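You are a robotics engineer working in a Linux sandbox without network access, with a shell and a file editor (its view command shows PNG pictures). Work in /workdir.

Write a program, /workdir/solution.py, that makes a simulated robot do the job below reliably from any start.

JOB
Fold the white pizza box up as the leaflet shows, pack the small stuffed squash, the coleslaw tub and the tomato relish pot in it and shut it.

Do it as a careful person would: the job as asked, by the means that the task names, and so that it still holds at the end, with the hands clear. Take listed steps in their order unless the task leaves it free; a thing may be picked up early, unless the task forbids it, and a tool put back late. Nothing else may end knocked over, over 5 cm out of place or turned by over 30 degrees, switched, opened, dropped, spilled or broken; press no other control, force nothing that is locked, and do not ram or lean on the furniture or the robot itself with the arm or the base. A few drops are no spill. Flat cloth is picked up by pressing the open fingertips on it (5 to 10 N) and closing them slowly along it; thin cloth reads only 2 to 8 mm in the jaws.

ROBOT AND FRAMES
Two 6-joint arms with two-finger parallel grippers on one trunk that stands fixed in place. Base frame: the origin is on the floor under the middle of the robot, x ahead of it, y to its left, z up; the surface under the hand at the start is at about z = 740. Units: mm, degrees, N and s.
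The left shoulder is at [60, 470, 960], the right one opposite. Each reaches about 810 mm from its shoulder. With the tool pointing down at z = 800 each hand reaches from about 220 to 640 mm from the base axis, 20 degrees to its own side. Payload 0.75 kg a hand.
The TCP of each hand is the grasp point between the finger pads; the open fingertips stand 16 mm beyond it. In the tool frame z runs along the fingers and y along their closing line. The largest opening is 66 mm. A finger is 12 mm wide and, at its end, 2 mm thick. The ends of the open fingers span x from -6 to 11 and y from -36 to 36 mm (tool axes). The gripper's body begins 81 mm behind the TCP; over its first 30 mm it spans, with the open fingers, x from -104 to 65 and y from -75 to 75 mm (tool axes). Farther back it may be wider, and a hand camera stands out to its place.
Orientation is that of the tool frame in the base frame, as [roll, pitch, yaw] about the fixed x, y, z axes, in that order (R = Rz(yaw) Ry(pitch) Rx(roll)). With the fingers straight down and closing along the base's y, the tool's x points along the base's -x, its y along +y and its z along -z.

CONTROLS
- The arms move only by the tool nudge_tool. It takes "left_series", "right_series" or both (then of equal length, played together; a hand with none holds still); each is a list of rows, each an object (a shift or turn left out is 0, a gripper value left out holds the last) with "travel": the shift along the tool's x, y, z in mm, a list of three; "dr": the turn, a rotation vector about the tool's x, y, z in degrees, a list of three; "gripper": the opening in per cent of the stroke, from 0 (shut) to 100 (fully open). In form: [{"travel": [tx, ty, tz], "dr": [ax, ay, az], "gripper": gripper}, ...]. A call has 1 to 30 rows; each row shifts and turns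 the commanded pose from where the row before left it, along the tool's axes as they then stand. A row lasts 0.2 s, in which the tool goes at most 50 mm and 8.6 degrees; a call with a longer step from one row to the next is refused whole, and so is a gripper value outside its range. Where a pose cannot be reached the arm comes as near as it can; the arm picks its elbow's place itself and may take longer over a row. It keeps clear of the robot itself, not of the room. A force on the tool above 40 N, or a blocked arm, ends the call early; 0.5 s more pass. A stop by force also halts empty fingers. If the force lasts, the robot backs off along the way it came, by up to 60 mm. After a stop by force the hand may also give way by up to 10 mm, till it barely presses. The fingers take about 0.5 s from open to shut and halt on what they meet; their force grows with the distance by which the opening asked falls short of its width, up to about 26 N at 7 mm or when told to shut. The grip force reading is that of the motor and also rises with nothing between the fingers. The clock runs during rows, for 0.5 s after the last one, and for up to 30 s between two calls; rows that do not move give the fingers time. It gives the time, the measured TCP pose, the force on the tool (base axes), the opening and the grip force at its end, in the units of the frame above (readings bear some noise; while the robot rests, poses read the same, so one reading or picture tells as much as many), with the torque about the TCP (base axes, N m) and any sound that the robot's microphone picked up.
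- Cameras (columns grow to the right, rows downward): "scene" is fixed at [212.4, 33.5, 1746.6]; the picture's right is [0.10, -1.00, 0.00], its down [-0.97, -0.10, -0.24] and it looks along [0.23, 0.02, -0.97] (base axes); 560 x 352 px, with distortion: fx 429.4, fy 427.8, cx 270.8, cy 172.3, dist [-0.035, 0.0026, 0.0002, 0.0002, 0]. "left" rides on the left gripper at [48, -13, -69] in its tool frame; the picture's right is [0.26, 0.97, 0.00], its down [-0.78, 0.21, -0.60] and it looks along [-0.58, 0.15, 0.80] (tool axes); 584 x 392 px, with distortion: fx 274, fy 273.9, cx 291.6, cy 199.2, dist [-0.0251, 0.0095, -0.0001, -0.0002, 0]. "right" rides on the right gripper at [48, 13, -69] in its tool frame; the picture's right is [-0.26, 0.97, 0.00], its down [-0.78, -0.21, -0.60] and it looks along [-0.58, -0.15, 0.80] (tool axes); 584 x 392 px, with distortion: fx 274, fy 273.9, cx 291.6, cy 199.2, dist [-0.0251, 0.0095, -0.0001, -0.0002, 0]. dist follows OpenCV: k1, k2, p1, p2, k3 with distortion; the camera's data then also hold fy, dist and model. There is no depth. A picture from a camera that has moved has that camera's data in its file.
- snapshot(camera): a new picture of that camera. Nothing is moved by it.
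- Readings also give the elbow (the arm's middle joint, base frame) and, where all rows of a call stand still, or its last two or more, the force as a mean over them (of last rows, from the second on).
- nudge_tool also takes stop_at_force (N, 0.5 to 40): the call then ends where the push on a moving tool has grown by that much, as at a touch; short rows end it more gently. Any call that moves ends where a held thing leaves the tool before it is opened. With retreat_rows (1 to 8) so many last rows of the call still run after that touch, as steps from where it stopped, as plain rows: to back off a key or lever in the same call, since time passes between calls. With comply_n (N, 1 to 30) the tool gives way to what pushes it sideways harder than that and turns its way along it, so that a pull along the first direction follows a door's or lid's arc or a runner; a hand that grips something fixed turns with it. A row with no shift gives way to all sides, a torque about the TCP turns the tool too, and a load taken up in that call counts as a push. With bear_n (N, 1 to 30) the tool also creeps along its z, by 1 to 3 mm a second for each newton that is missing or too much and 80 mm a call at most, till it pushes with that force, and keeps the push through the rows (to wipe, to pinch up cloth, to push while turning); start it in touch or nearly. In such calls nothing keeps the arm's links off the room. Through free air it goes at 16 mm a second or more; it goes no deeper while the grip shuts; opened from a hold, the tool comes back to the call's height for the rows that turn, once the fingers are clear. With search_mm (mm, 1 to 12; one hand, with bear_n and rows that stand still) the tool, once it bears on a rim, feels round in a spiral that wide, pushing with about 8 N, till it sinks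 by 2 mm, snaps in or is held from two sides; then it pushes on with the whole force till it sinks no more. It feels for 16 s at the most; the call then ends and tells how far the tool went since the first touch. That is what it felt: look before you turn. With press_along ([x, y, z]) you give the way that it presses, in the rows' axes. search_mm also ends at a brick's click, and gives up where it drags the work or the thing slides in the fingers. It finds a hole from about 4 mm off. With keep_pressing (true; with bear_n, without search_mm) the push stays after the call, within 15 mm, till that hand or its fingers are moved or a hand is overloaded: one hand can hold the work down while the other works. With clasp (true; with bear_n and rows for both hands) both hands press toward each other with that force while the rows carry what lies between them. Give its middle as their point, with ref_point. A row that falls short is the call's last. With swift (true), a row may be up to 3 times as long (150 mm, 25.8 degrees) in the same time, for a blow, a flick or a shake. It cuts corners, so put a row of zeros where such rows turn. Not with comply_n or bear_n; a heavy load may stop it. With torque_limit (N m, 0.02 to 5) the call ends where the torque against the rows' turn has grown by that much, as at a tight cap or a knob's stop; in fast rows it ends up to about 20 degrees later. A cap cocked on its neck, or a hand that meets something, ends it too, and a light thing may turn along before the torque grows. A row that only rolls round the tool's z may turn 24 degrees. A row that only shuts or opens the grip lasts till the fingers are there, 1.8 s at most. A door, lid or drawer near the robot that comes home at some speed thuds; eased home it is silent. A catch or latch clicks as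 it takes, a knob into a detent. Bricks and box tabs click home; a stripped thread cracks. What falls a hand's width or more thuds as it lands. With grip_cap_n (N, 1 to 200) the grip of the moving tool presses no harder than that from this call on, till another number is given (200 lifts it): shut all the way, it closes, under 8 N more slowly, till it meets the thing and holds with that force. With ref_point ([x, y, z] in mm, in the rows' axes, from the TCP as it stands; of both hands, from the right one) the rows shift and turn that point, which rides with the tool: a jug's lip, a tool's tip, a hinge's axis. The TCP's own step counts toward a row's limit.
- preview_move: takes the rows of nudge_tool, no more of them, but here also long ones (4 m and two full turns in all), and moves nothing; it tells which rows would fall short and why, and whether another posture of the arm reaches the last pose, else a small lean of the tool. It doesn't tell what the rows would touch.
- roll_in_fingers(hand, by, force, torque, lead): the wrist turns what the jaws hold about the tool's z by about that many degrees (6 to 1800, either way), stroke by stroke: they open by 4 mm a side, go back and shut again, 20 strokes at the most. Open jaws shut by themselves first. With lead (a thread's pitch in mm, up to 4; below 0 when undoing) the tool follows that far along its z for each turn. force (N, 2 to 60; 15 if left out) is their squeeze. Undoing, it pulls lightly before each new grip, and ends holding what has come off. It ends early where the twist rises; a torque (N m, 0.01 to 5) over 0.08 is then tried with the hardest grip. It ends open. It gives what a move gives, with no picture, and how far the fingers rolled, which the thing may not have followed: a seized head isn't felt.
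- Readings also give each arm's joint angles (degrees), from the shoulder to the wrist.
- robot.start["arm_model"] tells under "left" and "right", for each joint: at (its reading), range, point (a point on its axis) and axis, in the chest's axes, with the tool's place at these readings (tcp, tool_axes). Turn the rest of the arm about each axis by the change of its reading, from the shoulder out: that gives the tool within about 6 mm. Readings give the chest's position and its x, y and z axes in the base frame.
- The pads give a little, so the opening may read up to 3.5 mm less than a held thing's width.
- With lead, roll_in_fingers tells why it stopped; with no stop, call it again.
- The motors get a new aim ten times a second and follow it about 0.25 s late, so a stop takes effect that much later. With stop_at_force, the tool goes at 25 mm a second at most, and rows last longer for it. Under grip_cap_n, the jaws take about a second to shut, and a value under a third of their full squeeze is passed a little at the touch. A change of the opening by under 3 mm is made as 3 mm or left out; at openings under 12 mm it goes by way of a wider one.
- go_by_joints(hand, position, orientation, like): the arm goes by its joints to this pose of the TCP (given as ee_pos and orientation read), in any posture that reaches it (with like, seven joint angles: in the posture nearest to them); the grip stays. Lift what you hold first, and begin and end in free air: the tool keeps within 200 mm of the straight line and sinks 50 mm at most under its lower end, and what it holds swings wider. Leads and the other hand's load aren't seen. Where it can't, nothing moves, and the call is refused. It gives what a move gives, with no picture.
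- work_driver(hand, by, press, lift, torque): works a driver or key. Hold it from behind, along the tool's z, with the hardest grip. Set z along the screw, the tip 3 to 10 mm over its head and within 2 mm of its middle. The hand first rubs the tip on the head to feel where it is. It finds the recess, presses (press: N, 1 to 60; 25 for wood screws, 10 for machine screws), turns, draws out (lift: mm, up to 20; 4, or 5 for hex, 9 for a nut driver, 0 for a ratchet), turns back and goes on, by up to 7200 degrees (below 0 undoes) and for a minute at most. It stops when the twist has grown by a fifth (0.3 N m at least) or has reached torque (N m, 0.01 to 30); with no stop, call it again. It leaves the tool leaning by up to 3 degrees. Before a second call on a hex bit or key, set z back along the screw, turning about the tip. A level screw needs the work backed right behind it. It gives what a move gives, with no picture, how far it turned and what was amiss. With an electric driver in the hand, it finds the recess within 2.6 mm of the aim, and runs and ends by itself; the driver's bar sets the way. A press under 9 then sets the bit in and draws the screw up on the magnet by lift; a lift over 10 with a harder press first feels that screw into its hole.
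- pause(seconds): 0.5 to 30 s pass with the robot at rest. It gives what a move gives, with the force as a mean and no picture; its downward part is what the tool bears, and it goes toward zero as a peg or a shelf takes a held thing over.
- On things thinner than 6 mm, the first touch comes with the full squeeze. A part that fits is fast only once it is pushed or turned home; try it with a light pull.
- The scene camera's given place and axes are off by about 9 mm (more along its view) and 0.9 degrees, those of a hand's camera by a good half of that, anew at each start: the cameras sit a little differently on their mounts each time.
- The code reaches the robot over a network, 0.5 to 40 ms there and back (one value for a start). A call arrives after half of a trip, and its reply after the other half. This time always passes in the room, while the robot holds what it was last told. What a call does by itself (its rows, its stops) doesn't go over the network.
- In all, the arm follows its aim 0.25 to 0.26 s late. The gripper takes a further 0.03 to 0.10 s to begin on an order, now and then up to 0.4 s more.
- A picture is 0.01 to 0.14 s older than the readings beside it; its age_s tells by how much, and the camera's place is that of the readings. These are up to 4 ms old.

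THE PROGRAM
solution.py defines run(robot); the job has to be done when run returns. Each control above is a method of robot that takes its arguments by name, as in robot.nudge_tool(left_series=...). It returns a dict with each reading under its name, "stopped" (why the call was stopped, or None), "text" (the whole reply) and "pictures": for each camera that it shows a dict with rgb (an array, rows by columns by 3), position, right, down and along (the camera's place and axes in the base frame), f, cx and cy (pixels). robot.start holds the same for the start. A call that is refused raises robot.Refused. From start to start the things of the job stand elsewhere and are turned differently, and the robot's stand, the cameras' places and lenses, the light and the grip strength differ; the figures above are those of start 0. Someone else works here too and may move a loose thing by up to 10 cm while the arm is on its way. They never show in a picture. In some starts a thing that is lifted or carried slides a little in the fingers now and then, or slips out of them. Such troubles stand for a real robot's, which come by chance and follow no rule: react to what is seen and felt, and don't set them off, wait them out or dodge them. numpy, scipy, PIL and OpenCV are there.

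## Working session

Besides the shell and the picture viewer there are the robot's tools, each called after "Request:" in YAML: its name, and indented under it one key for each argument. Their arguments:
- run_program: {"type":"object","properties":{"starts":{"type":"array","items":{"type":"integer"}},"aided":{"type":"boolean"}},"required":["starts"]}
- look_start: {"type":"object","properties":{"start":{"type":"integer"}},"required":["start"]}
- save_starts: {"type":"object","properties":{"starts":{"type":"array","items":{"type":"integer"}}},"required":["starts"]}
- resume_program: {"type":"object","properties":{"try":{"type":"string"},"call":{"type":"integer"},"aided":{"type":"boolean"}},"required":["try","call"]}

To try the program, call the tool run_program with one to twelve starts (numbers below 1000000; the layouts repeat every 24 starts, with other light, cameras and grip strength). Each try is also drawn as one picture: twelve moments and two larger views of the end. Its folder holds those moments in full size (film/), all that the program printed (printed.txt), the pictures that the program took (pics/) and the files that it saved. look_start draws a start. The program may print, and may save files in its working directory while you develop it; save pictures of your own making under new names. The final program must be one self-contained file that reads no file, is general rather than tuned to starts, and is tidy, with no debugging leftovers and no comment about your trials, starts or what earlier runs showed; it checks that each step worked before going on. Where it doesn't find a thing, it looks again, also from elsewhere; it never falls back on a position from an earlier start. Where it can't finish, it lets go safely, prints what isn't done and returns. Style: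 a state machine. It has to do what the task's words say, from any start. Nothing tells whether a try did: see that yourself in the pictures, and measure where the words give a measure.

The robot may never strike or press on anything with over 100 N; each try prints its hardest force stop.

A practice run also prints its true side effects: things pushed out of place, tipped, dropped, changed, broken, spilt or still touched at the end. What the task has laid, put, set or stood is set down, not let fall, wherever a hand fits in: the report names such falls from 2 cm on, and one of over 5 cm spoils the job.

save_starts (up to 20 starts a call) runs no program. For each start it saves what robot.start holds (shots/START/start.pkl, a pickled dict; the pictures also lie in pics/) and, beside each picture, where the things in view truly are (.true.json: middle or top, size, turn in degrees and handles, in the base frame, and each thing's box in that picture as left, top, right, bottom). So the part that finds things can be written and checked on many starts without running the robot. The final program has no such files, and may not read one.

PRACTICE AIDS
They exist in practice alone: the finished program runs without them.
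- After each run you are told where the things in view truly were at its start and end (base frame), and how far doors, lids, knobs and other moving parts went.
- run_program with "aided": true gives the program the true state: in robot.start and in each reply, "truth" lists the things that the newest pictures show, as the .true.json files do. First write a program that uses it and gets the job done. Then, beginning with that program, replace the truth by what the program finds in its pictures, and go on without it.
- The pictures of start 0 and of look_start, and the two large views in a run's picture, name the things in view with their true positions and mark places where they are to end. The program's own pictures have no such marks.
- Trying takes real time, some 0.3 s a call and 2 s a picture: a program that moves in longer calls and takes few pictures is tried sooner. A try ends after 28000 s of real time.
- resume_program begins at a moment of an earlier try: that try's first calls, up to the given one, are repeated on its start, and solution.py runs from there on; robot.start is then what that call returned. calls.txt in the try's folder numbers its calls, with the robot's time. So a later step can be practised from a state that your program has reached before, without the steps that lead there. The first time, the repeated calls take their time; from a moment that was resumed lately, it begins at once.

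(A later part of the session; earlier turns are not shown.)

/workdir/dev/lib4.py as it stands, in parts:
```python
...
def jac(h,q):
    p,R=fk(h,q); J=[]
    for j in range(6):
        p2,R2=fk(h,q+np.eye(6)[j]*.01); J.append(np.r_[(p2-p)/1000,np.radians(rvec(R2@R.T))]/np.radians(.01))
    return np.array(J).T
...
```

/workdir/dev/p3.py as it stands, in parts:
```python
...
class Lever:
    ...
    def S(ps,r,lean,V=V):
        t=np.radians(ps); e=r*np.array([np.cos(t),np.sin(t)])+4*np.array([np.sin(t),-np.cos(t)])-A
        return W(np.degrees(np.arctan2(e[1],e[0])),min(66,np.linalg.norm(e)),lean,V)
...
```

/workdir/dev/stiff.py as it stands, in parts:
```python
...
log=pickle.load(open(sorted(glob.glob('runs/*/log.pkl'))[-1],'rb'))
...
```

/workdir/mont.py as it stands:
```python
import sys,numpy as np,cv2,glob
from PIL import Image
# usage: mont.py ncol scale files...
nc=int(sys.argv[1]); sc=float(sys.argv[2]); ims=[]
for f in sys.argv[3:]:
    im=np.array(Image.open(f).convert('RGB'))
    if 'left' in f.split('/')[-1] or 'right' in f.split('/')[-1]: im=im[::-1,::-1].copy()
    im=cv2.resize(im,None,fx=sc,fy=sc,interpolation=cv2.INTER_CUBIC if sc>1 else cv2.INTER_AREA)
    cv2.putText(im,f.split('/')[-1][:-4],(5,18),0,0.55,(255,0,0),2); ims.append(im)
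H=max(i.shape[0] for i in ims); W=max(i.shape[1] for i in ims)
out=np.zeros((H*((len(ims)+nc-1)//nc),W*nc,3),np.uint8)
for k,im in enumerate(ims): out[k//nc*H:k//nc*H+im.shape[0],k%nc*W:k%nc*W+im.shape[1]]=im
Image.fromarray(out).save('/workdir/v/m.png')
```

View /workdir/v/k.png

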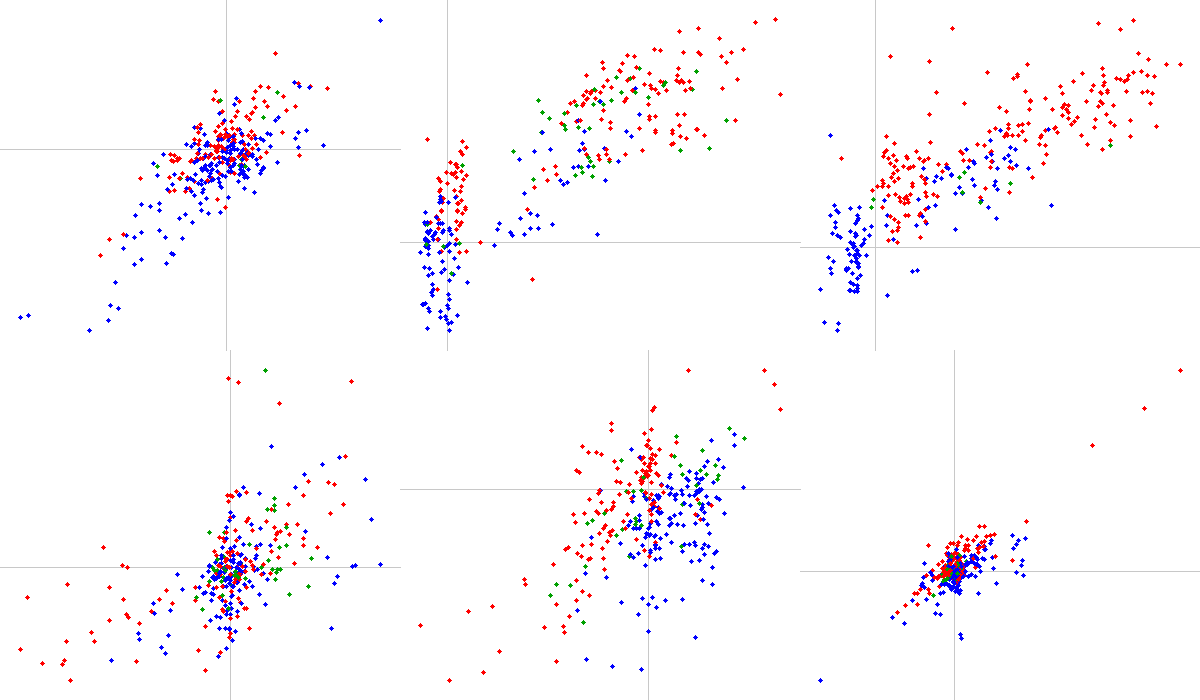

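```bash
cd /workdir && wc -l dev/*.py && cat dev/lib4.py
```

```text
   18 dev/dry.py
   15 dev/e1.py
   28 dev/e10.py
   27 dev/e11.py
   25 dev/e12.py
   24 dev/e13.py
   22 dev/e14.py
   17 dev/e15.py
   26 dev/e16.py
    5 dev/e17.py
   12 dev/e18.py
    3 dev/e19.py
   19 dev/e2.py
    7 dev/e20.py
    5 dev/e21.py
    6 dev/e22.py
    4 dev/e23.py
    8 dev/e24.py
    7 dev/e25.py
    8 dev/e26.py
    7 dev/e27.py
   15 dev/e3.py
   28 dev/e4.py
   42 dev/e5.py
   28 dev/e6.py
   29 dev/e7.py
   40 dev/e8.py
   22 dev/e9.py
   28 dev/fing.py
   47 dev/fing2.py
   70 dev/flat.py
   21 dev/fr.py
   30 dev/ik.py
   20 dev/kfit.py
   27 dev/kin.py
   21 dev/lag.py
   39 dev/lib0.py
   58 dev/lib1.py
  110 dev/lib2.py
  119 dev/lib4.py
   66 dev/p3.py
   68 dev/p4.py
   19 dev/rect.py
   38 dev/refine.py
   11 dev/stiff.py
 1289 total
import numpy as np, cv2, json, pickle
from scipy.spatial.transform import Rotation as Rot
np.set_printoptions(precision=1,suppress=True,linewidth=200,formatter={'float':lambda v:'%.1f'%v})
def rpy(o): return Rot.from_euler('xyz',o,degrees=True).as_matrix()
def rv(v): return Rot.from_rotvec(np.array(v,float),degrees=True).as_matrix()
def rvec(R): return Rot.from_matrix(R).as_rotvec(degrees=True)
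def unit(v): v=np.array(v,float); return v/np.linalg.norm(v)
def rx(a): a=np.radians(a); c,s=np.cos(a),np.sin(a); return np.array([[1,0,0],[0,c,-s],[0,s,c]])
def ry(a): a=np.radians(a); c,s=np.cos(a),np.sin(a); return np.array([[c,0,s],[0,1,0],[-s,0,c]])
def rz(a): a=np.radians(a); c,s=np.cos(a),np.sin(a); return np.array([[c,-s,0],[s,c,0],[0,0,1]])
def frame(z,y):
    z=unit(z); y=np.array(y,float); y=unit(y-z*(y@z)); return np.column_stack([np.cross(y,z),y,z])
DOWN=frame([0,0,-1],[0,1,0])
def tipv(side,op): return np.array([4.6,side*op/2,14.6])
def print(*a):
    with open('out.txt','a') as f: f.write(' '.join(str(x) for x in a)+'\n')
L1,L2,L3,OFF=305.94,300.,200.,11.31
LO=np.array([-175,-104,2,-175,-105,-175.]); HI=np.array([175,70,178,175,126,175.])
PLAY=np.array([.14,.66,.4,.1,.2,.15])
def fk(h,q):
    s=1 if h=='right' else -1
    W=rz(s*q[0]); e=np.array([60,-470*s,960.])+W@ry(q[1]+OFF)@[0,0,L1]; F=W@ry(q[1]+q[2]); R=F@rz(s*q[3])@ry(q[4])@rz(s*q[5])
    return e+F@[0,0,L2]+L3*R[:,2],R
def ik(h,p,R):
    s=1 if h=='right' else -1
    w=p-L3*R[:,2]-[60,-470*s,960.]
    a=np.degrees(np.arctan2(w[1],w[0])); r=np.hypot(w[0],w[1]); d=np.linalg.norm(w)
    c=np.clip((d*d-L1*L1-L2*L2)/(2*L1*L2),-1,1); el=np.degrees(np.arccos(c))
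    up=np.degrees(np.arctan2(r,w[2])-np.arctan2(L2*np.sqrt(1-c*c),L1+L2*c))
    M=(rz(a)@ry(up+el)).T@R
    return np.array([s*a,up-OFF,el+OFF,s*np.degrees(np.arctan2(M[1,2],M[0,2])),np.degrees(np.arccos(np.clip(M[2,2],-1,1))),s*np.degrees(np.arctan2(M[2,1],-M[2,0]))])
SOFT=np.array([.8,.17,.3,.6,.25,1.5])
def jac(h,q):
    p,R=fk(h,q); J=[]
    for j in range(6):
        p2,R2=fk(h,q+np.eye(6)[j]*.01); J.append(np.r_[(p2-p)/1000,np.radians(rvec(R2@R.T))]/np.radians(.01))
    return np.array(J).T
class Abort(Exception): pass
class Arm:
    def __init__(s,h,rd):
        s.h=h; s.dp=np.zeros(3); s.dR=np.eye(3); s.play=np.zeros(6); s.bias=np.zeros(6); s.read(rd); s.sync()
    def read(s,rd):
        s.rp=np.array(rd[s.h+'_ee_pos']); s.rR=rpy(rd[s.h+'_orientation']); s.op=rd[s.h+'_opening']; s.F=np.array(rd[s.h+'_contact_force']); s.gf=rd[s.h+'_gripper_force']; s.q=ik(s.h,s.rp,s.rR)
    def sync(s): s.sent=(s.rp,s.rR); s.goal=s.pose(); s.qd=s.q; s.play=s.play*0; s.push=np.zeros(3); s.width=s.grip=s.op
    def pose(s): return s.rp+s.dp,s.dR@s.rR
    def joints(s,p,R): return ik(s.h,p-s.dp,s.dR.T@R)
    def tip(s,side=0): p,R=s.pose(); return p+R@tipv(side,s.op)
    def rows(s,wps,step,turn,comp):
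        p,R=s.goal; sp,sR=s.sent; qd=s.qd; play=s.play; f=s.push; w=s.width; gs=s.grip; out=[]; due=gs
        for x in wps:
            if not isinstance(x,dict): x=dict(tip=(p if x[0] is None else np.array(x[0],float)),R=R if len(x)<2 or x[1] is None else x[1],w=x[2] if len(x)>2 else w,side=None,F=x[3] if len(x)>3 else f,g=None)
            off=(lambda w:tipv(x['side'],w)) if x['side'] is not None else (lambda w:np.zeros(3))
            t=p+R@off(w); d=rvec(R.T@x['R']); F=np.array(x['F'],float)
            n=max(1,int(np.ceil(max(np.linalg.norm(x['tip']-x['R']@off(x['w'])-p)/step,np.linalg.norm(d)/turn,np.linalg.norm(F-f)/7,abs(x['w']-w)/(11 if F.any() or f.any() else 66))-1e-6)))
            dt,df,dw=(x['tip']-t)/n,(F-f)/n,(x['w']-w)/n
            for i in range(n):
                R=R@rv(d/n); t=t+dt; f=f+df; w+=dw; p=t-R@off(w); q=s.joints(p,R)
                if np.any(q<LO+1) or np.any(q>HI-1) or q[2]<25 or q[4]<8: print('LIMIT',s.h,q,p); raise Abort
                if np.abs(f).max()>1e-6: q=q+SOFT*(jac(s.h,q)[:3].T@f)
                else: f=0*f
                if comp: play=np.clip(play+2*(q-qd),-PLAY,PLAY)
                qd=q; cp,cR=fk(s.h,q+play+s.bias)
                dr=rvec(sR.T@cR); dv=sR.T@(cp-sp); k=max(1,np.linalg.norm(dr)/8.5,np.linalg.norm(dv)/49)
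                row={'travel':(dv/k).tolist(),'dr':(dr/k).tolist()}; sp,sR=sp+sR@dv/k,sR@rv(dr/k)
                if x['g'] is not None: due=x['g']
                if due>62.5: due=66
                if abs(due-gs)>=3: gs=due; row['gripper']=float(np.clip(gs/.66,0,100))
                due=w if x['g'] is None else x['g']
                out.append((row,(p,R),(sp,sR),qd,play,f,w,gs))
        if due>62.5: due=66
        if abs(due-gs)>=2 or due==66!=gs: out.append(({'travel':[0,0,0],'gripper':float(np.clip(due/.66,0,100))},*out[-1][1:-1],due))
        return out
class Bot:
    def __init__(s,robot):
        s.log=[]; s.seen={}; s.shots=[]; s.r=robot; s.last=robot.start; s.arms={h:Arm(h,s.last) for h in('left','right')}; s.L=s.arms['left']; s.R=s.arms['right']
        s.R.dp=np.array([.4,.6,-1.3]); s.R.dR=rv([1.1,.44,-2.36]); s.L.dp=np.array([0,0,-7.6]); s.R.sync(); s.L.sync()
    def take(s,rd):
        s.last=rd
        for a in s.arms.values(): a.read(rd)
        return rd
    def go(s,left=None,right=None,step=35,turn=6,tag=None,free=False,comp=True,**kw):
        ser={h:s.arms[h].rows(w,step,turn,comp) for h,w in(('left',left),('right',right)) if w}
        n=max(len(v) for v in ser.values())
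        for h,v in ser.items():
            while len(v)<n: v.append(({'travel':[0,0,0]},*v[-1][1:]))
        for i in range(0,n,30):
            s.take(s.r.nudge_tool(**{h+'_series':[x[0] for x in v[i:i+30]] for h,v in ser.items()},**kw))
            for h,v in ser.items(): a=s.arms[h]; a.goal,a.sent,a.qd,a.play,a.push,a.width,a.grip=v[min(i+29,n-1)][1:]
            if s.last['stopped'] or 'out of reach' in s.last['text']:
                print('STOP',s.last['stopped'],[l for l in s.last['text'].split('\n') if 'reach' in l])
                if not s.last['stopped']: raise Abort
                for h in ser: s.arms[h].sync()
                break
        extra=[l for l in s.last['text'].split('\n') if not l.startswith(('left_','right_','chest','time','truth','stops so')) and 'joints allow' not in l]
        if extra and tag is None: print(*extra)
        for h in ser:
            a=s.arms[h]
            s.log.append((h,tag,ik(h,*a.sent),a.q,a.F,s.last[h+'_moment'],a.play,a.bias)); pickle.dump(s.log,open('log.pkl','wb'))
            if free and not s.last['stopped']: a.bias=a.bias+(a.qd-a.q)
            if tag is not None: print(tag,h[0],'e',a.pose()[0]-a.goal[0],'tips',*([a.tip(1),a.tip(-1)] if a.op>3 else [a.tip()]),'F',a.F,'op',a.op,a.gf,s.tr(),*extra)
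        return s.last
    def tr(s):
        T={t['name'][16:]:t for t in s.last.get('truth',[]) if t['name'].startswith('white')}
        return ' '.join([f"{''.join(x[0] for x in n.split())}={T[n]['now']:.0f}" for n in T if abs(T[n].get('now',0)-s.seen.get(n,0))>=1.5 and s.seen.update({n:T[n]['now']}) is None]+([f"box {T['']['centre'][0]:.0f},{T['']['centre'][1]:.0f},{T['']['centre'][2]:.0f} {T['']['yaw']%360-180:.0f} {T['']['tilt']}"] if '' in T else []))
    def snap(s,c):
        r=s.r.snapshot(camera=c)
        if 'truth' in r: s.last['truth']=r['truth']
        s.shots.append((c,r['pictures'][c],{k:v for k,v in s.last.items() if k!='pictures'})); pickle.dump(s.shots,open('shots.pkl','wb'))
        return r['pictures'][c]
    def pause(s,t): s.take(s.r.pause(seconds=t)); print('pause',s.tr())
def box(b):
    t=[t for t in b.last['truth'] if t['name']=='white pizza box'][0]; return np.array([*t['centre'][:2],740.]),rz(t['yaw']-180)
def lean(d,t):
    d=unit([d[0],d[1],0]); t=np.radians(t); return frame(d*np.sin(t)+[0,0,-np.cos(t)],np.cross([0,0,1],d))
def at(tip,R,op=0,side=0,F=(0,0,0),g=None): return dict(tip=np.array(tip,float),R=R,w=op,side=side,F=F,g=g)
def run(robot):
    try: main(Bot(robot))
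    except Abort: pass
def angle(b,n): return [t['now'] for t in b.last['truth'] if t['name']=='white pizza box '+n][0]
```

```bash
cd /workdir && cat dev/p3.py dev/p4.py dev/e27.py; cat last.sh; cat dev/kfit.py
```

```text
Z=np.array([0,0,1.])
class Lever:
    def __init__(s,b,cr,out,side=1,V=24):
        s.b=b; s.cr=cr; s.out=out; s.ax=np.cross(out,Z); s.R=frame(-Z,out*side); s.side=side; s.V=V; s.a=0
    def W(s,tau,w,V=None,up=0,H=0,g=None,a=None):
        V=s.V if V is None else V; A=s.cr-s.out*(s.a if a is None else a)+Z*(1.4+up)
        return at(A,rv(s.ax*tau)@s.R,w,-s.side,-Z*V-s.out*H,g)
    def wid(s,tau,h,d):
        t=np.radians(tau); p=np.array([s.a+h*np.sin(t),1.4+h*np.cos(t)]); u=np.array([-np.cos(t),np.sin(t)])
        return -p@u+np.sqrt((p@u)**2-p@p+d*d)-.1*h
    def land(s,a,tau=-2.3,hi=80,o=0):
        s.a=a; b=s.b; g=b.R.goal[0]
        travel(b,s.W(tau,66,0,hi,a=a-o)); b.go(right=[s.W(tau,66,0,12,a=a-o)],free=True,turn=8)
        b.go(right=[s.W(tau,66,0,6)],free=True)
        b.go(right=[s.W(tau,66,0),s.W(tau,66)],tag='load')
    def stroke(s,d,rest,top=38,cap=10,h0=0):
        h=d*np.sin(np.radians(rest))+h0; t0=0 if rest else -2.3
        s.b.go(right=[s.W(t0,s.wid(t0,h,d),H=5,g=0)]*3+[s.W(t,s.wid(t,h,d),H=5,g=0) for t in np.linspace(t0,top,7)[1:]],turn=8,tag='stroke',grip_cap_n=cap)
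    def back(s,top=38,tau=1):
        w=s.b.R.op
        s.b.go(right=[s.W(top,w,18,H=3,g=w+4),s.W(top-7,min(66,w+16),18,H=2),s.W(top-21,66,18,H=2),s.W(tau,66,H=2)],turn=8,tag='back')
    def close(s,tau,ws,cap=14): s.b.go(right=[s.W(tau,w,20,H=5) for w in ws],tag='close',grip_cap_n=cap)
    def shift(s,a):
        s.b.go(right=[s.W(3,66,0),s.W(3,66,0,6),s.W(3,66,0,6,a=a)],free=True); s.a=a
        s.b.go(right=[s.W(3,66,0),s.W(3,66)],tag='load')
    def sweep(s,pts): s.b.go(right=[s.W(t,w,H=H) for t,w,H in pts],tag='sweep',grip_cap_n=200)
    def leave(s,pts=()):
        s.b.go(right=[s.W(t,w,18) for t,w in pts]+[s.W(3,66,14),s.W(3,66,0),s.W(3,66,0,5,a=s.a-6),s.W(3,66,0,80,a=s.a-6)],turn=8,tag='left',free=True)
def drag(b,to,yaw=0):
    C,B=box(b); R=B@DOWN; T=np.array([*to,740.]); Q=rz(yaw)@DOWN
    def W(C,R,V,up=0): return at(C+Z*(2.8+up),R,66,0,-Z*V)
    b.go(right=[W(C,R,0,60),W(C,R,0,8)],free=True)
    b.go(right=[W(C,R,0),W(C,R,14)],tag='load'); b.go(right=[W(T,Q,14)],step=15,tag='drag')
    b.go(right=[W(T,Q,0),W(T,Q,0,90)],tag='up',free=True)
def side(b,sx,fing):
    C,B=box(b); L=Lever(b,C+B@[101.5*sx,0,1.4],B@[sx,0,0],fing); d=48.6
    L.land(66-d-4); L.stroke(d,0); L.back(); L.stroke(d,21); L.back(); L.stroke(d,32); L.close(38,[29,24,20,17,17]); L.back()
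    L.shift(40); L.sweep([(15,60,3),(28,50,5),(33,42,6),(35,34,6),(35,28,6),(33,24,6),(30,22,5)]); b.pause(5); L.leave([(35,34),(28,55)])
def pick(b,Rs,p):
    """finger choice by wrist roll margin"""
    return min((1,-1),key=lambda f:max(abs(b.R.joints(p,R(f))[5]) for R in Rs))
def ear(b,sx,sy,A=(-30,25),end=122,V=26):
    C,B=box(b); O=C+B@[101.5*sx,83.3*sy,2.8]; u=B@[0,sy,0]; v=B@[-sx,0,0]; A=np.array(A,float); P=O+u*A[0]+v*A[1]
    fing=pick(b,[lambda f,t=t:frame(-Z,f*(u*np.cos(t)+v*np.sin(t))) for t in (-.9,0,.8)],P)
    def W(th,w,lean,V=V,up=0):
        t=np.radians(th); y=u*np.cos(t)+v*np.sin(t); n=v*np.cos(t)-u*np.sin(t)
        if np.cross(fing*y,-Z)@n<0: lean=lean*1.6
        return at(P+Z*(up+5*np.sin(np.radians(lean))),rv(np.cross(y,Z)*4)@frame(-unit(Z-n*np.tan(np.radians(lean))),fing*y),w,-fing,-Z*V)
    def S(ps,r,lean,V=V):
        t=np.radians(ps); e=r*np.array([np.cos(t),np.sin(t)])+4*np.array([np.sin(t),-np.cos(t)])-A
        return W(np.degrees(np.arctan2(e[1],e[0])),min(66,np.linalg.norm(e)),lean,V)
    travel(b,W(-50,66,14,0,80))
    b.go(right=[W(-50,66,14,0,8)],free=True,turn=8)
    b.go(right=[W(-50,66,14,0),W(-50,66,14)])
    b.go(right=[S(0,29,14),S(15,30,14),S(30,31,14),S(45,32,12),S(60,33,9)],turn=8,tag='ear60',grip_cap_n=200)
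    b.go(right=[S(75,34,6),S(90,35,3),S(105,36,0),S(end,37,0)],turn=8,tag='earend'); b.pause(3)
    b.go(right=[S(105,36,0),S(90,36,0),S(55,33,0),S(55,33,0,0)],turn=8)
    b.go(right=[(b.R.goal[0]+Z*80,None,66)],tag='left',free=True)
def travel(b,wp,h='right',zmin=835):
    """to a waypoint by joint interpolation, at height"""
    a=b.arms[h]; g,R=a.goal; p=wp['tip']-wp['R']@tipv(wp['side'],wp['w']); top=np.r_[g[:2],max(g[2],zmin)]
    q0,q1=a.joints(top,R),a.joints(p,wp['R']); n=int(max(np.abs(q1-q0).max()/25,1))+1
    way=[(top,None)]
    for i in range(1,n):
        x,Q=fk(h,q0+(q1-q0)*i/n); x=x+a.dp; x[2]=max(x[2],min(top[2],p[2])); way.append((x,a.dR@Q))
    b.go(**{h:way+[wp]},free=True,turn=8,step=45)
def sind(a): return np.sin(np.radians(a))
def cosd(a): return np.cos(np.radians(a))
class Fold:
    def __init__(s,b,cr,out,d,side=None,soft=10,V=28,H=0,top=47,cap=10):
        s.b=b; s.cr=cr; s.out=out; s.ax=np.cross(out,Z); s.d=d; s.soft=soft; s.V=V; s.H=H; s.top=top; s.cap=cap; s.a=0; s.hold=0
        s.side=side or pick(b,[lambda f,t=t:rv(s.ax*t)@frame(-Z,out*f) for t in(0,top)],cr); s.R=frame(-Z,out*s.side)
    def W(s,tau,w,V=None,up=0,H=0,g=None,a=None):
        V=s.V if V is None else V; A=s.cr-s.out*(s.a if a is None else a)+Z*(1.4+up)
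        return at(A,rv(s.ax*tau)@s.R,w,-s.side,-Z*V-s.out*H,g)
    def span(s,phi,tau):
        """opening with the flap's edge on the outer finger"""
        h=s.d*sind(phi-tau)-s.a*sind(tau); return s.a*cosd(tau)+s.d*cosd(phi-tau)-.1*h+1.4*abs(sind(phi-tau))
    def stuck(s,rest,tau): return tau+np.degrees(np.arcsin(min(1,(s.a*sind(tau)+s.d*sind(rest))/s.d)))
    def far(s,rest): return 66-s.d*cosd(rest)+.1*s.d*sind(rest)-(4 if rest<5 else 1)
    def land(s,a,tau,o=0):
        s.a=a; b=s.b
        travel(b,s.W(tau,66,0,80,a=a-o)); b.go(right=[s.W(tau,66,0,10,a=a-o),s.W(tau,66,0,6)],free=True,turn=8)
        b.go(right=[s.W(tau,66,0),s.W(tau,66)],tag='load')
    def shift(s,a,tau=0):
        s.b.go(right=[s.W(tau,66,0),s.W(tau,66,0,6),s.W(tau,66,0,6,a=a)],free=True); s.a=a
        s.b.go(right=[s.W(tau,66,0),s.W(tau,66)],tag='load')
    def follow(s,slip=0):
        s.cr=s.cr+s.out*((s.b.R.tip(-s.side)-s.cr)@s.out+s.a-slip)
    def stroke(s,rest,goal,slack=11):
        b=s.b; top=s.top if rest>5 else s.top-3; t0=0 if rest>5 else -2.3; ts=np.linspace(t0,top,10); slides=s.stuck(rest,top)>top+42
        path=[(t,s.span(min(goal,s.stuck(rest,t),t+max(45,rest+(goal-top-rest)*t/top)),t)) for t in ts]
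        b.go(right=[s.W(*path[0],H=s.H,g=path[0][1]-slack)]*3,grip_cap_n=s.cap,tag='grip')
        b.go(right=[s.W(t,w-2,H=s.H,g=w-slack) for t,w in path[1:]],tag='stroke')
        phi=s.stuck(rest,top)
        if slides and goal>100:
            w=s.span(goal,top); b.go(right=[s.W(top,x,H=s.H) for x in np.linspace(b.R.op,w,5)[1:]]+[s.W(top,w,H=s.H)],tag='close',grip_cap_n=14)
            ph=np.arange(top,top+100.); phi=ph[np.argmin(abs(s.span(ph,top)-b.R.op))]
        if s.hold: b.pause(s.hold)
        w=b.R.op
        b.go(right=[s.W(top,w,22,g=w+4)]+[s.W(t,66-max(0,62-w)*max(0,t/top)**(1.4 if rest>5 else 4),20) for t in np.linspace(top,0,7)[1:-1]]+[s.W(0,66,18)],turn=8,tag='back %.0f'%phi)
        return phi
    def arc(s,phi,r):
        x,z=s.a+r*cosd(phi)+2.4*sind(phi),r*sind(phi)-2.4*cosd(phi)-1.4
        return min(s.top,np.degrees(np.arctan2(z,x))),np.hypot(x,z)
    def sweep(s,goal,r=28,hold=2):
        b=s.b; pts=[(15,62),(28,54)]+[s.arc(p,r) for p in np.linspace(110,goal,6)]
        b.go(right=[s.W(t,w,26,H=s.H) for t,w in pts],tag='sweep',grip_cap_n=200); b.pause(hold)
        b.go(right=[s.W(t,min(66,w+3),18) for t,w in pts[-2::-1]]+[s.W(3,66,14)],turn=8,tag='back')
    def leave(s):
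        s.b.go(right=[s.W(3,66,0),s.W(3,66,0,5,a=s.a-6),s.W(3,66,0,80,a=s.a-6)],turn=8,tag='left',free=True)
    def ratchet(s,goal,rest=0):
        s.land(s.far(rest),-2.3 if rest<5 else 0,0 if rest<5 else 8)
        for i in range(6):
            phi=s.stroke(rest,goal); rest=.56*(phi-s.soft); s.follow(6)
            if phi>goal-12: break
            s.shift(s.far(rest))
        return rest
def lock(b,al,de,X=-10,r=42):
    C,B=box(b); out=B@[0,1,0]; ax=np.cross(out,Z); R=frame(-Z,out)
    y0=86.6+49*cosd(al)+r*cosd(de)+2.4*sind(de); z0=1.4+49*sind(al)+r*sind(de)-2.4*cosd(de)
    def W(y,z,tau,w,V=0,g=None): return at(C+B@[X,y,z],rv(ax*tau)@R,w,-1,-Z*V,g)
    travel(b,W(y0+6,z0+35,-35,66)); b.go(right=[W(y0+4,z0+5,-35,66)],free=True,tag='pre')
    b.go(right=[W(y0,z0,-35,66,1),W(y0-10,z0-4,-35,60,2)],step=6,tag='1',grip_cap_n=200)
    b.go(right=[W(72,68,-35,44,4)],step=6,tag='2')
    b.go(right=[W(60,60,-28,40,6)],step=6,tag='3')
    b.go(right=[W(52,51,-20,38,8)],step=6,tag='3b')
    b.go(right=[W(50,40,-13,36,8)],step=6,tag='4')
    if b.R.F[2]>22: return
    b.go(right=[W(52,29,-7,33,8),W(57,21,0,28,6)],step=6,tag='5')
    if b.last['stopped']: return
    b.go(right=[W(64,15,2,21,5),W(70,13,4,14,4)],step=6,tag='6')
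    b.go(right=[W(77,12,5,8,4,g=0)]*4,step=6,tag='7'); b.snap('right')
    b.go(right=[W(72,14,3,20)],tag='open'); b.go(right=[W(60,14,0,44),W(60,85,0,44),W(50,100,0,66)],tag='up',free=True)
def main(b):
    b.snap('right'); b.go(right=[(b.R.goal[0]+[10,0,20],None,55)],free=True)
    C,B=box(b); L=Fold(b,C+B@[-10,86.6,1.4],B@[0,1,0],51,1,V=30)
    L.land(11,-2.3,14); L.stroke(0,88); L.follow(6); L.shift(L.far(20)); L.top=45; L.hold=8; L.stroke(20,86,5); L.leave()
    b.snap('right')
    lock(b,angle(b,'front wall'),angle(b,'front wall')+angle(b,'wall top')+angle(b,'inner wall'))
    b.snap('right')
#!/bin/bash
# show out.txt of last run and montage of its pictures
cd /workdir; d=$(ls -d runs/* | tail -1); echo $d; cat $d/out.txt; python3 mont.py ${1:-3} ${2:-0.8} $(ls $d/pics/*.png | grep -v '/000_')
import sys,pickle,glob,numpy as np
sys.path.insert(0,'/workdir'); import solution as S
import builtins; P=builtins.print
D=[]
for r in range(30,44):
    for f in glob.glob(f'/workdir/runs/0{r}_start12/log.pkl'):
        for h,tag,qs,q,F,M,play,bias in pickle.load(open(f,'rb')):
            if h!='right' or np.abs(qs-q).max()<1e-3: continue
            J=S.jac(h,q); D.append((qs-q,-J.T@np.r_[F,M],play,q,bias))
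d,t,pl,q,bi=[np.array(x) for x in zip(*D)]
pickle.dump((d,t,pl,q,bi),open('/tmp/k.pkl','wb'))
import cv2
im=np.full((700,1200,3),255,np.uint8)
for j in range(6):
    ox,oy=(j%3)*400,(j//3)*350; x,y=t[:,j],d[:,j]
    A=np.c_[x,np.ones(len(x))]; c=np.linalg.lstsq(A,y,rcond=None)[0]; P(j,np.round(c,3).tolist(),round((y-A@c).std(),3),round(x.min(),2),round(x.max(),2),round(y.min(),2),round(y.max(),2))
    X=lambda v:int(ox+20+360*(v-x.min())/np.ptp(x)); Y=lambda v:int(oy+330-310*(v-y.min())/np.ptp(y))
    cv2.line(im,(X(0),oy),(X(0),oy+350),(200,200,200)); cv2.line(im,(ox,Y(0)),(ox+400,Y(0)),(200,200,200))
    for a,b,p in zip(x,y,pl[:,j]): cv2.circle(im,(X(a),Y(b)),2,(0,0,255) if p>.9*S.PLAY[j] else (255,0,0) if p<-.9*S.PLAY[j] else (0,160,0),-1)
cv2.imwrite('/workdir/v/k.png',im)
```

```bash
cd /workdir && cat > dev/kfit2.py <<'EOF'
import sys,pickle,glob,numpy as np
sys.path.insert(0,'/workdir'); import solution as S
import builtins; P=builtins.print
np.set_printoptions(precision=2,suppress=True,linewidth=220,formatter={'float':lambda v:'%6.2f'%v})
r=sys.argv[1]
for h,tag,qs,q,F,M,play,bias in pickle.load(open(glob.glob(f'runs/{r}*/log.pkl')[0],'rb')):
    J=S.jac(h,q); t=-J.T@np.r_[F,M]
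    P('%-8s'%str(tag)[:8],'dq',qs-q,'t',t,'res',(qs-q)-t*np.array([.62,.24,.22,.79,.24,2]),'q',np.round(q[:3]).astype(int).tolist())
EOF
python3 dev/kfit2.py 042 | head -90; ls runs | tail -15
```

```text
None     dq [ -0.26  -0.06  -0.11  -0.05  -0.05  -0.45] t [ -0.33  -1.23  -0.60  -0.16   0.06  -0.00] res [ -0.05   0.24   0.02   0.07  -0.06  -0.45] q [50, 40, 67]
None     dq [  0.26   0.26   0.56  -0.54  -0.36   0.18] t [ -0.11   0.12   1.80  -0.08   1.32  -0.03] res [  0.33   0.23   0.16  -0.47  -0.68   0.24] q [50, 38, 75]
None     dq [ -0.30   1.67   0.47  -0.28  -0.30  -0.01] t [  0.23   0.88   1.09   0.14   0.45   0.01] res [ -0.45   1.45   0.23  -0.39  -0.40  -0.03] q [50, 44, 79]
load     dq [ -0.51   4.82   2.49   0.15  -0.40  -0.09] t [  0.38  19.00  10.16   0.82  -0.21  -0.01] res [ -0.75   0.26   0.26  -0.49  -0.35  -0.07] q [50, 45, 79]
grip     dq [ -0.46   4.75   2.50  -0.02  -0.40   0.02] t [ -0.54  17.81   9.19   0.50  -0.27   0.01] res [ -0.12   0.48   0.48  -0.42  -0.34   0.01] q [50, 45, 79]
stroke   dq [ -0.40   4.56   1.96  -1.58  -1.42   1.35] t [ -0.09  13.41   7.02  -1.88  -2.36   0.40] res [ -0.34   1.34   0.42  -0.09  -0.86   0.55] q [32, 38, 108]
back 85  dq [ -0.14   3.31   1.29  -0.41   0.41  -1.40] t [ -0.50   8.51   4.68  -0.25   0.23  -0.27] res [  0.17   1.27   0.26  -0.22   0.36  -0.87] q [50, 46, 78]
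None     dq [ -0.37   0.17   0.74  -0.17  -0.07  -0.21] t [ -0.45   0.21   1.83  -0.14   1.30  -0.00] res [ -0.10   0.12   0.33  -0.07  -0.39  -0.21] q [49, 44, 81]
load     dq [ -0.34   4.03   2.67   0.01  -0.08   0.08] t [ -0.50  15.87  10.58   0.31   1.53  -0.03] res [ -0.04   0.22   0.34  -0.24  -0.45   0.15] q [49, 44, 82]
grip     dq [ -0.32   4.08   2.50  -0.07   0.07   0.23] t [ -0.01  14.65   9.88   0.47   1.46   0.03] res [ -0.31   0.56   0.32  -0.44  -0.28   0.18] q [49, 44, 82]
stroke   dq [ -0.31   4.05   1.80  -1.21  -1.48   1.09] t [  0.26  10.45   5.35  -1.36  -1.91   0.34] res [ -0.47   1.54   0.62  -0.14  -1.02   0.40] q [30, 38, 110]
close    dq [ -0.22   3.72   1.50  -1.59  -1.41   1.45] t [  0.52   9.98   5.96  -1.68  -1.93   0.32] res [ -0.54   1.33   0.19  -0.27  -0.95   0.81] q [29, 39, 111]
back 138 dq [ -0.05   2.68   1.01  -0.20  -0.33   0.21] t [  0.30   5.92   2.39   0.38  -0.57   0.01] res [ -0.24   1.26   0.48  -0.49  -0.20   0.20] q [49, 44, 82]
left     dq [  0.17   0.01   0.02  -0.46  -0.13   0.50] t [ -0.01  -1.11  -0.52   0.02   0.13   0.01] res [  0.17   0.27   0.14  -0.48  -0.17   0.48] q [48, 35, 80]
None     dq [ -0.03  -0.05   1.27  -0.77  -0.32   0.39] t [ -0.05   0.45   1.76  -0.04   1.15  -0.03] res [  0.00  -0.15   0.88  -0.74  -0.59   0.45] q [47, 32, 87]
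None     dq [ -0.10   1.97   0.67  -0.71  -0.24   0.18] t [ -0.05   0.74   0.89  -0.03   0.29  -0.00] res [ -0.07   1.80   0.47  -0.68  -0.30   0.19] q [47, 39, 90]
load     dq [ -0.02   4.63   2.01  -0.55  -0.18   0.64] t [  0.22  14.53   6.93  -0.05   0.10   0.03] res [ -0.15   1.14   0.48  -0.51  -0.21   0.57] q [46, 40, 90]
grip     dq [ -0.47   3.46   2.36  -0.20  -0.24   0.19] t [  0.26  12.62   8.31   0.46   1.25   0.04] res [ -0.62   0.43   0.53  -0.56  -0.54   0.10] q [46, 40, 91]
stroke   dq [  0.04   3.87   1.70  -1.52  -0.83   0.46] t [  1.34  10.14   6.19  -1.67  -1.00   0.17] res [ -0.79   1.43   0.34  -0.21  -0.59   0.13] q [26, 35, 113]
back 49  dq [ -0.51   2.37   1.17   0.04   0.24   0.26] t [ -0.33   5.53   4.87   0.22   1.26   0.07] res [ -0.31   1.04   0.10  -0.14  -0.06   0.13] q [46, 39, 92]
None     dq [ -0.19   0.40   0.46  -0.67   0.10   0.54] t [ -0.14  -0.39   1.19  -0.02   0.88   0.02] res [ -0.10   0.49   0.20  -0.66  -0.11   0.50] q [44, 37, 95]
load     dq [ -0.27   4.11   2.10  -0.44   0.01   0.58] t [  0.07  13.68   8.25   0.59   0.51  -0.01] res [ -0.31   0.83   0.28  -0.91  -0.11   0.61] q [44, 38, 95]
grip     dq [ -0.13   4.12   1.93  -0.31  -0.07   0.58] t [  0.22  14.54   8.40   0.78   0.23   0.06] res [ -0.26   0.63   0.08  -0.93  -0.13   0.47] q [44, 38, 95]
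stroke   dq [  0.12   3.50   1.27  -1.54  -1.78   0.37] t [  0.96   9.25   3.20  -0.94  -2.08   0.08] res [ -0.47   1.28   0.56  -0.79  -1.28   0.22] q [23, 35, 115]
back 82  dq [ -0.37   2.80   0.61  -0.59  -0.26   0.27] t [ -0.25   5.47   2.15   0.11  -0.49  -0.08] res [ -0.21   1.49   0.13  -0.68  -0.14   0.44] q [44, 38, 95]
left     dq [ -0.09   0.42  -0.51  -0.62   0.33   0.33] t [ -0.10  -1.16  -0.91  -0.05  -0.12  -0.02] res [ -0.03   0.70  -0.31  -0.58   0.35   0.37] q [43, 28, 94]
029_start12
030_start12
031_start12
032_start12
033_start12
034_start12
035_start12
036_start12
037_start12
038_start12
039_start12
040_start12
041_start12
042_start12
043_start12
```

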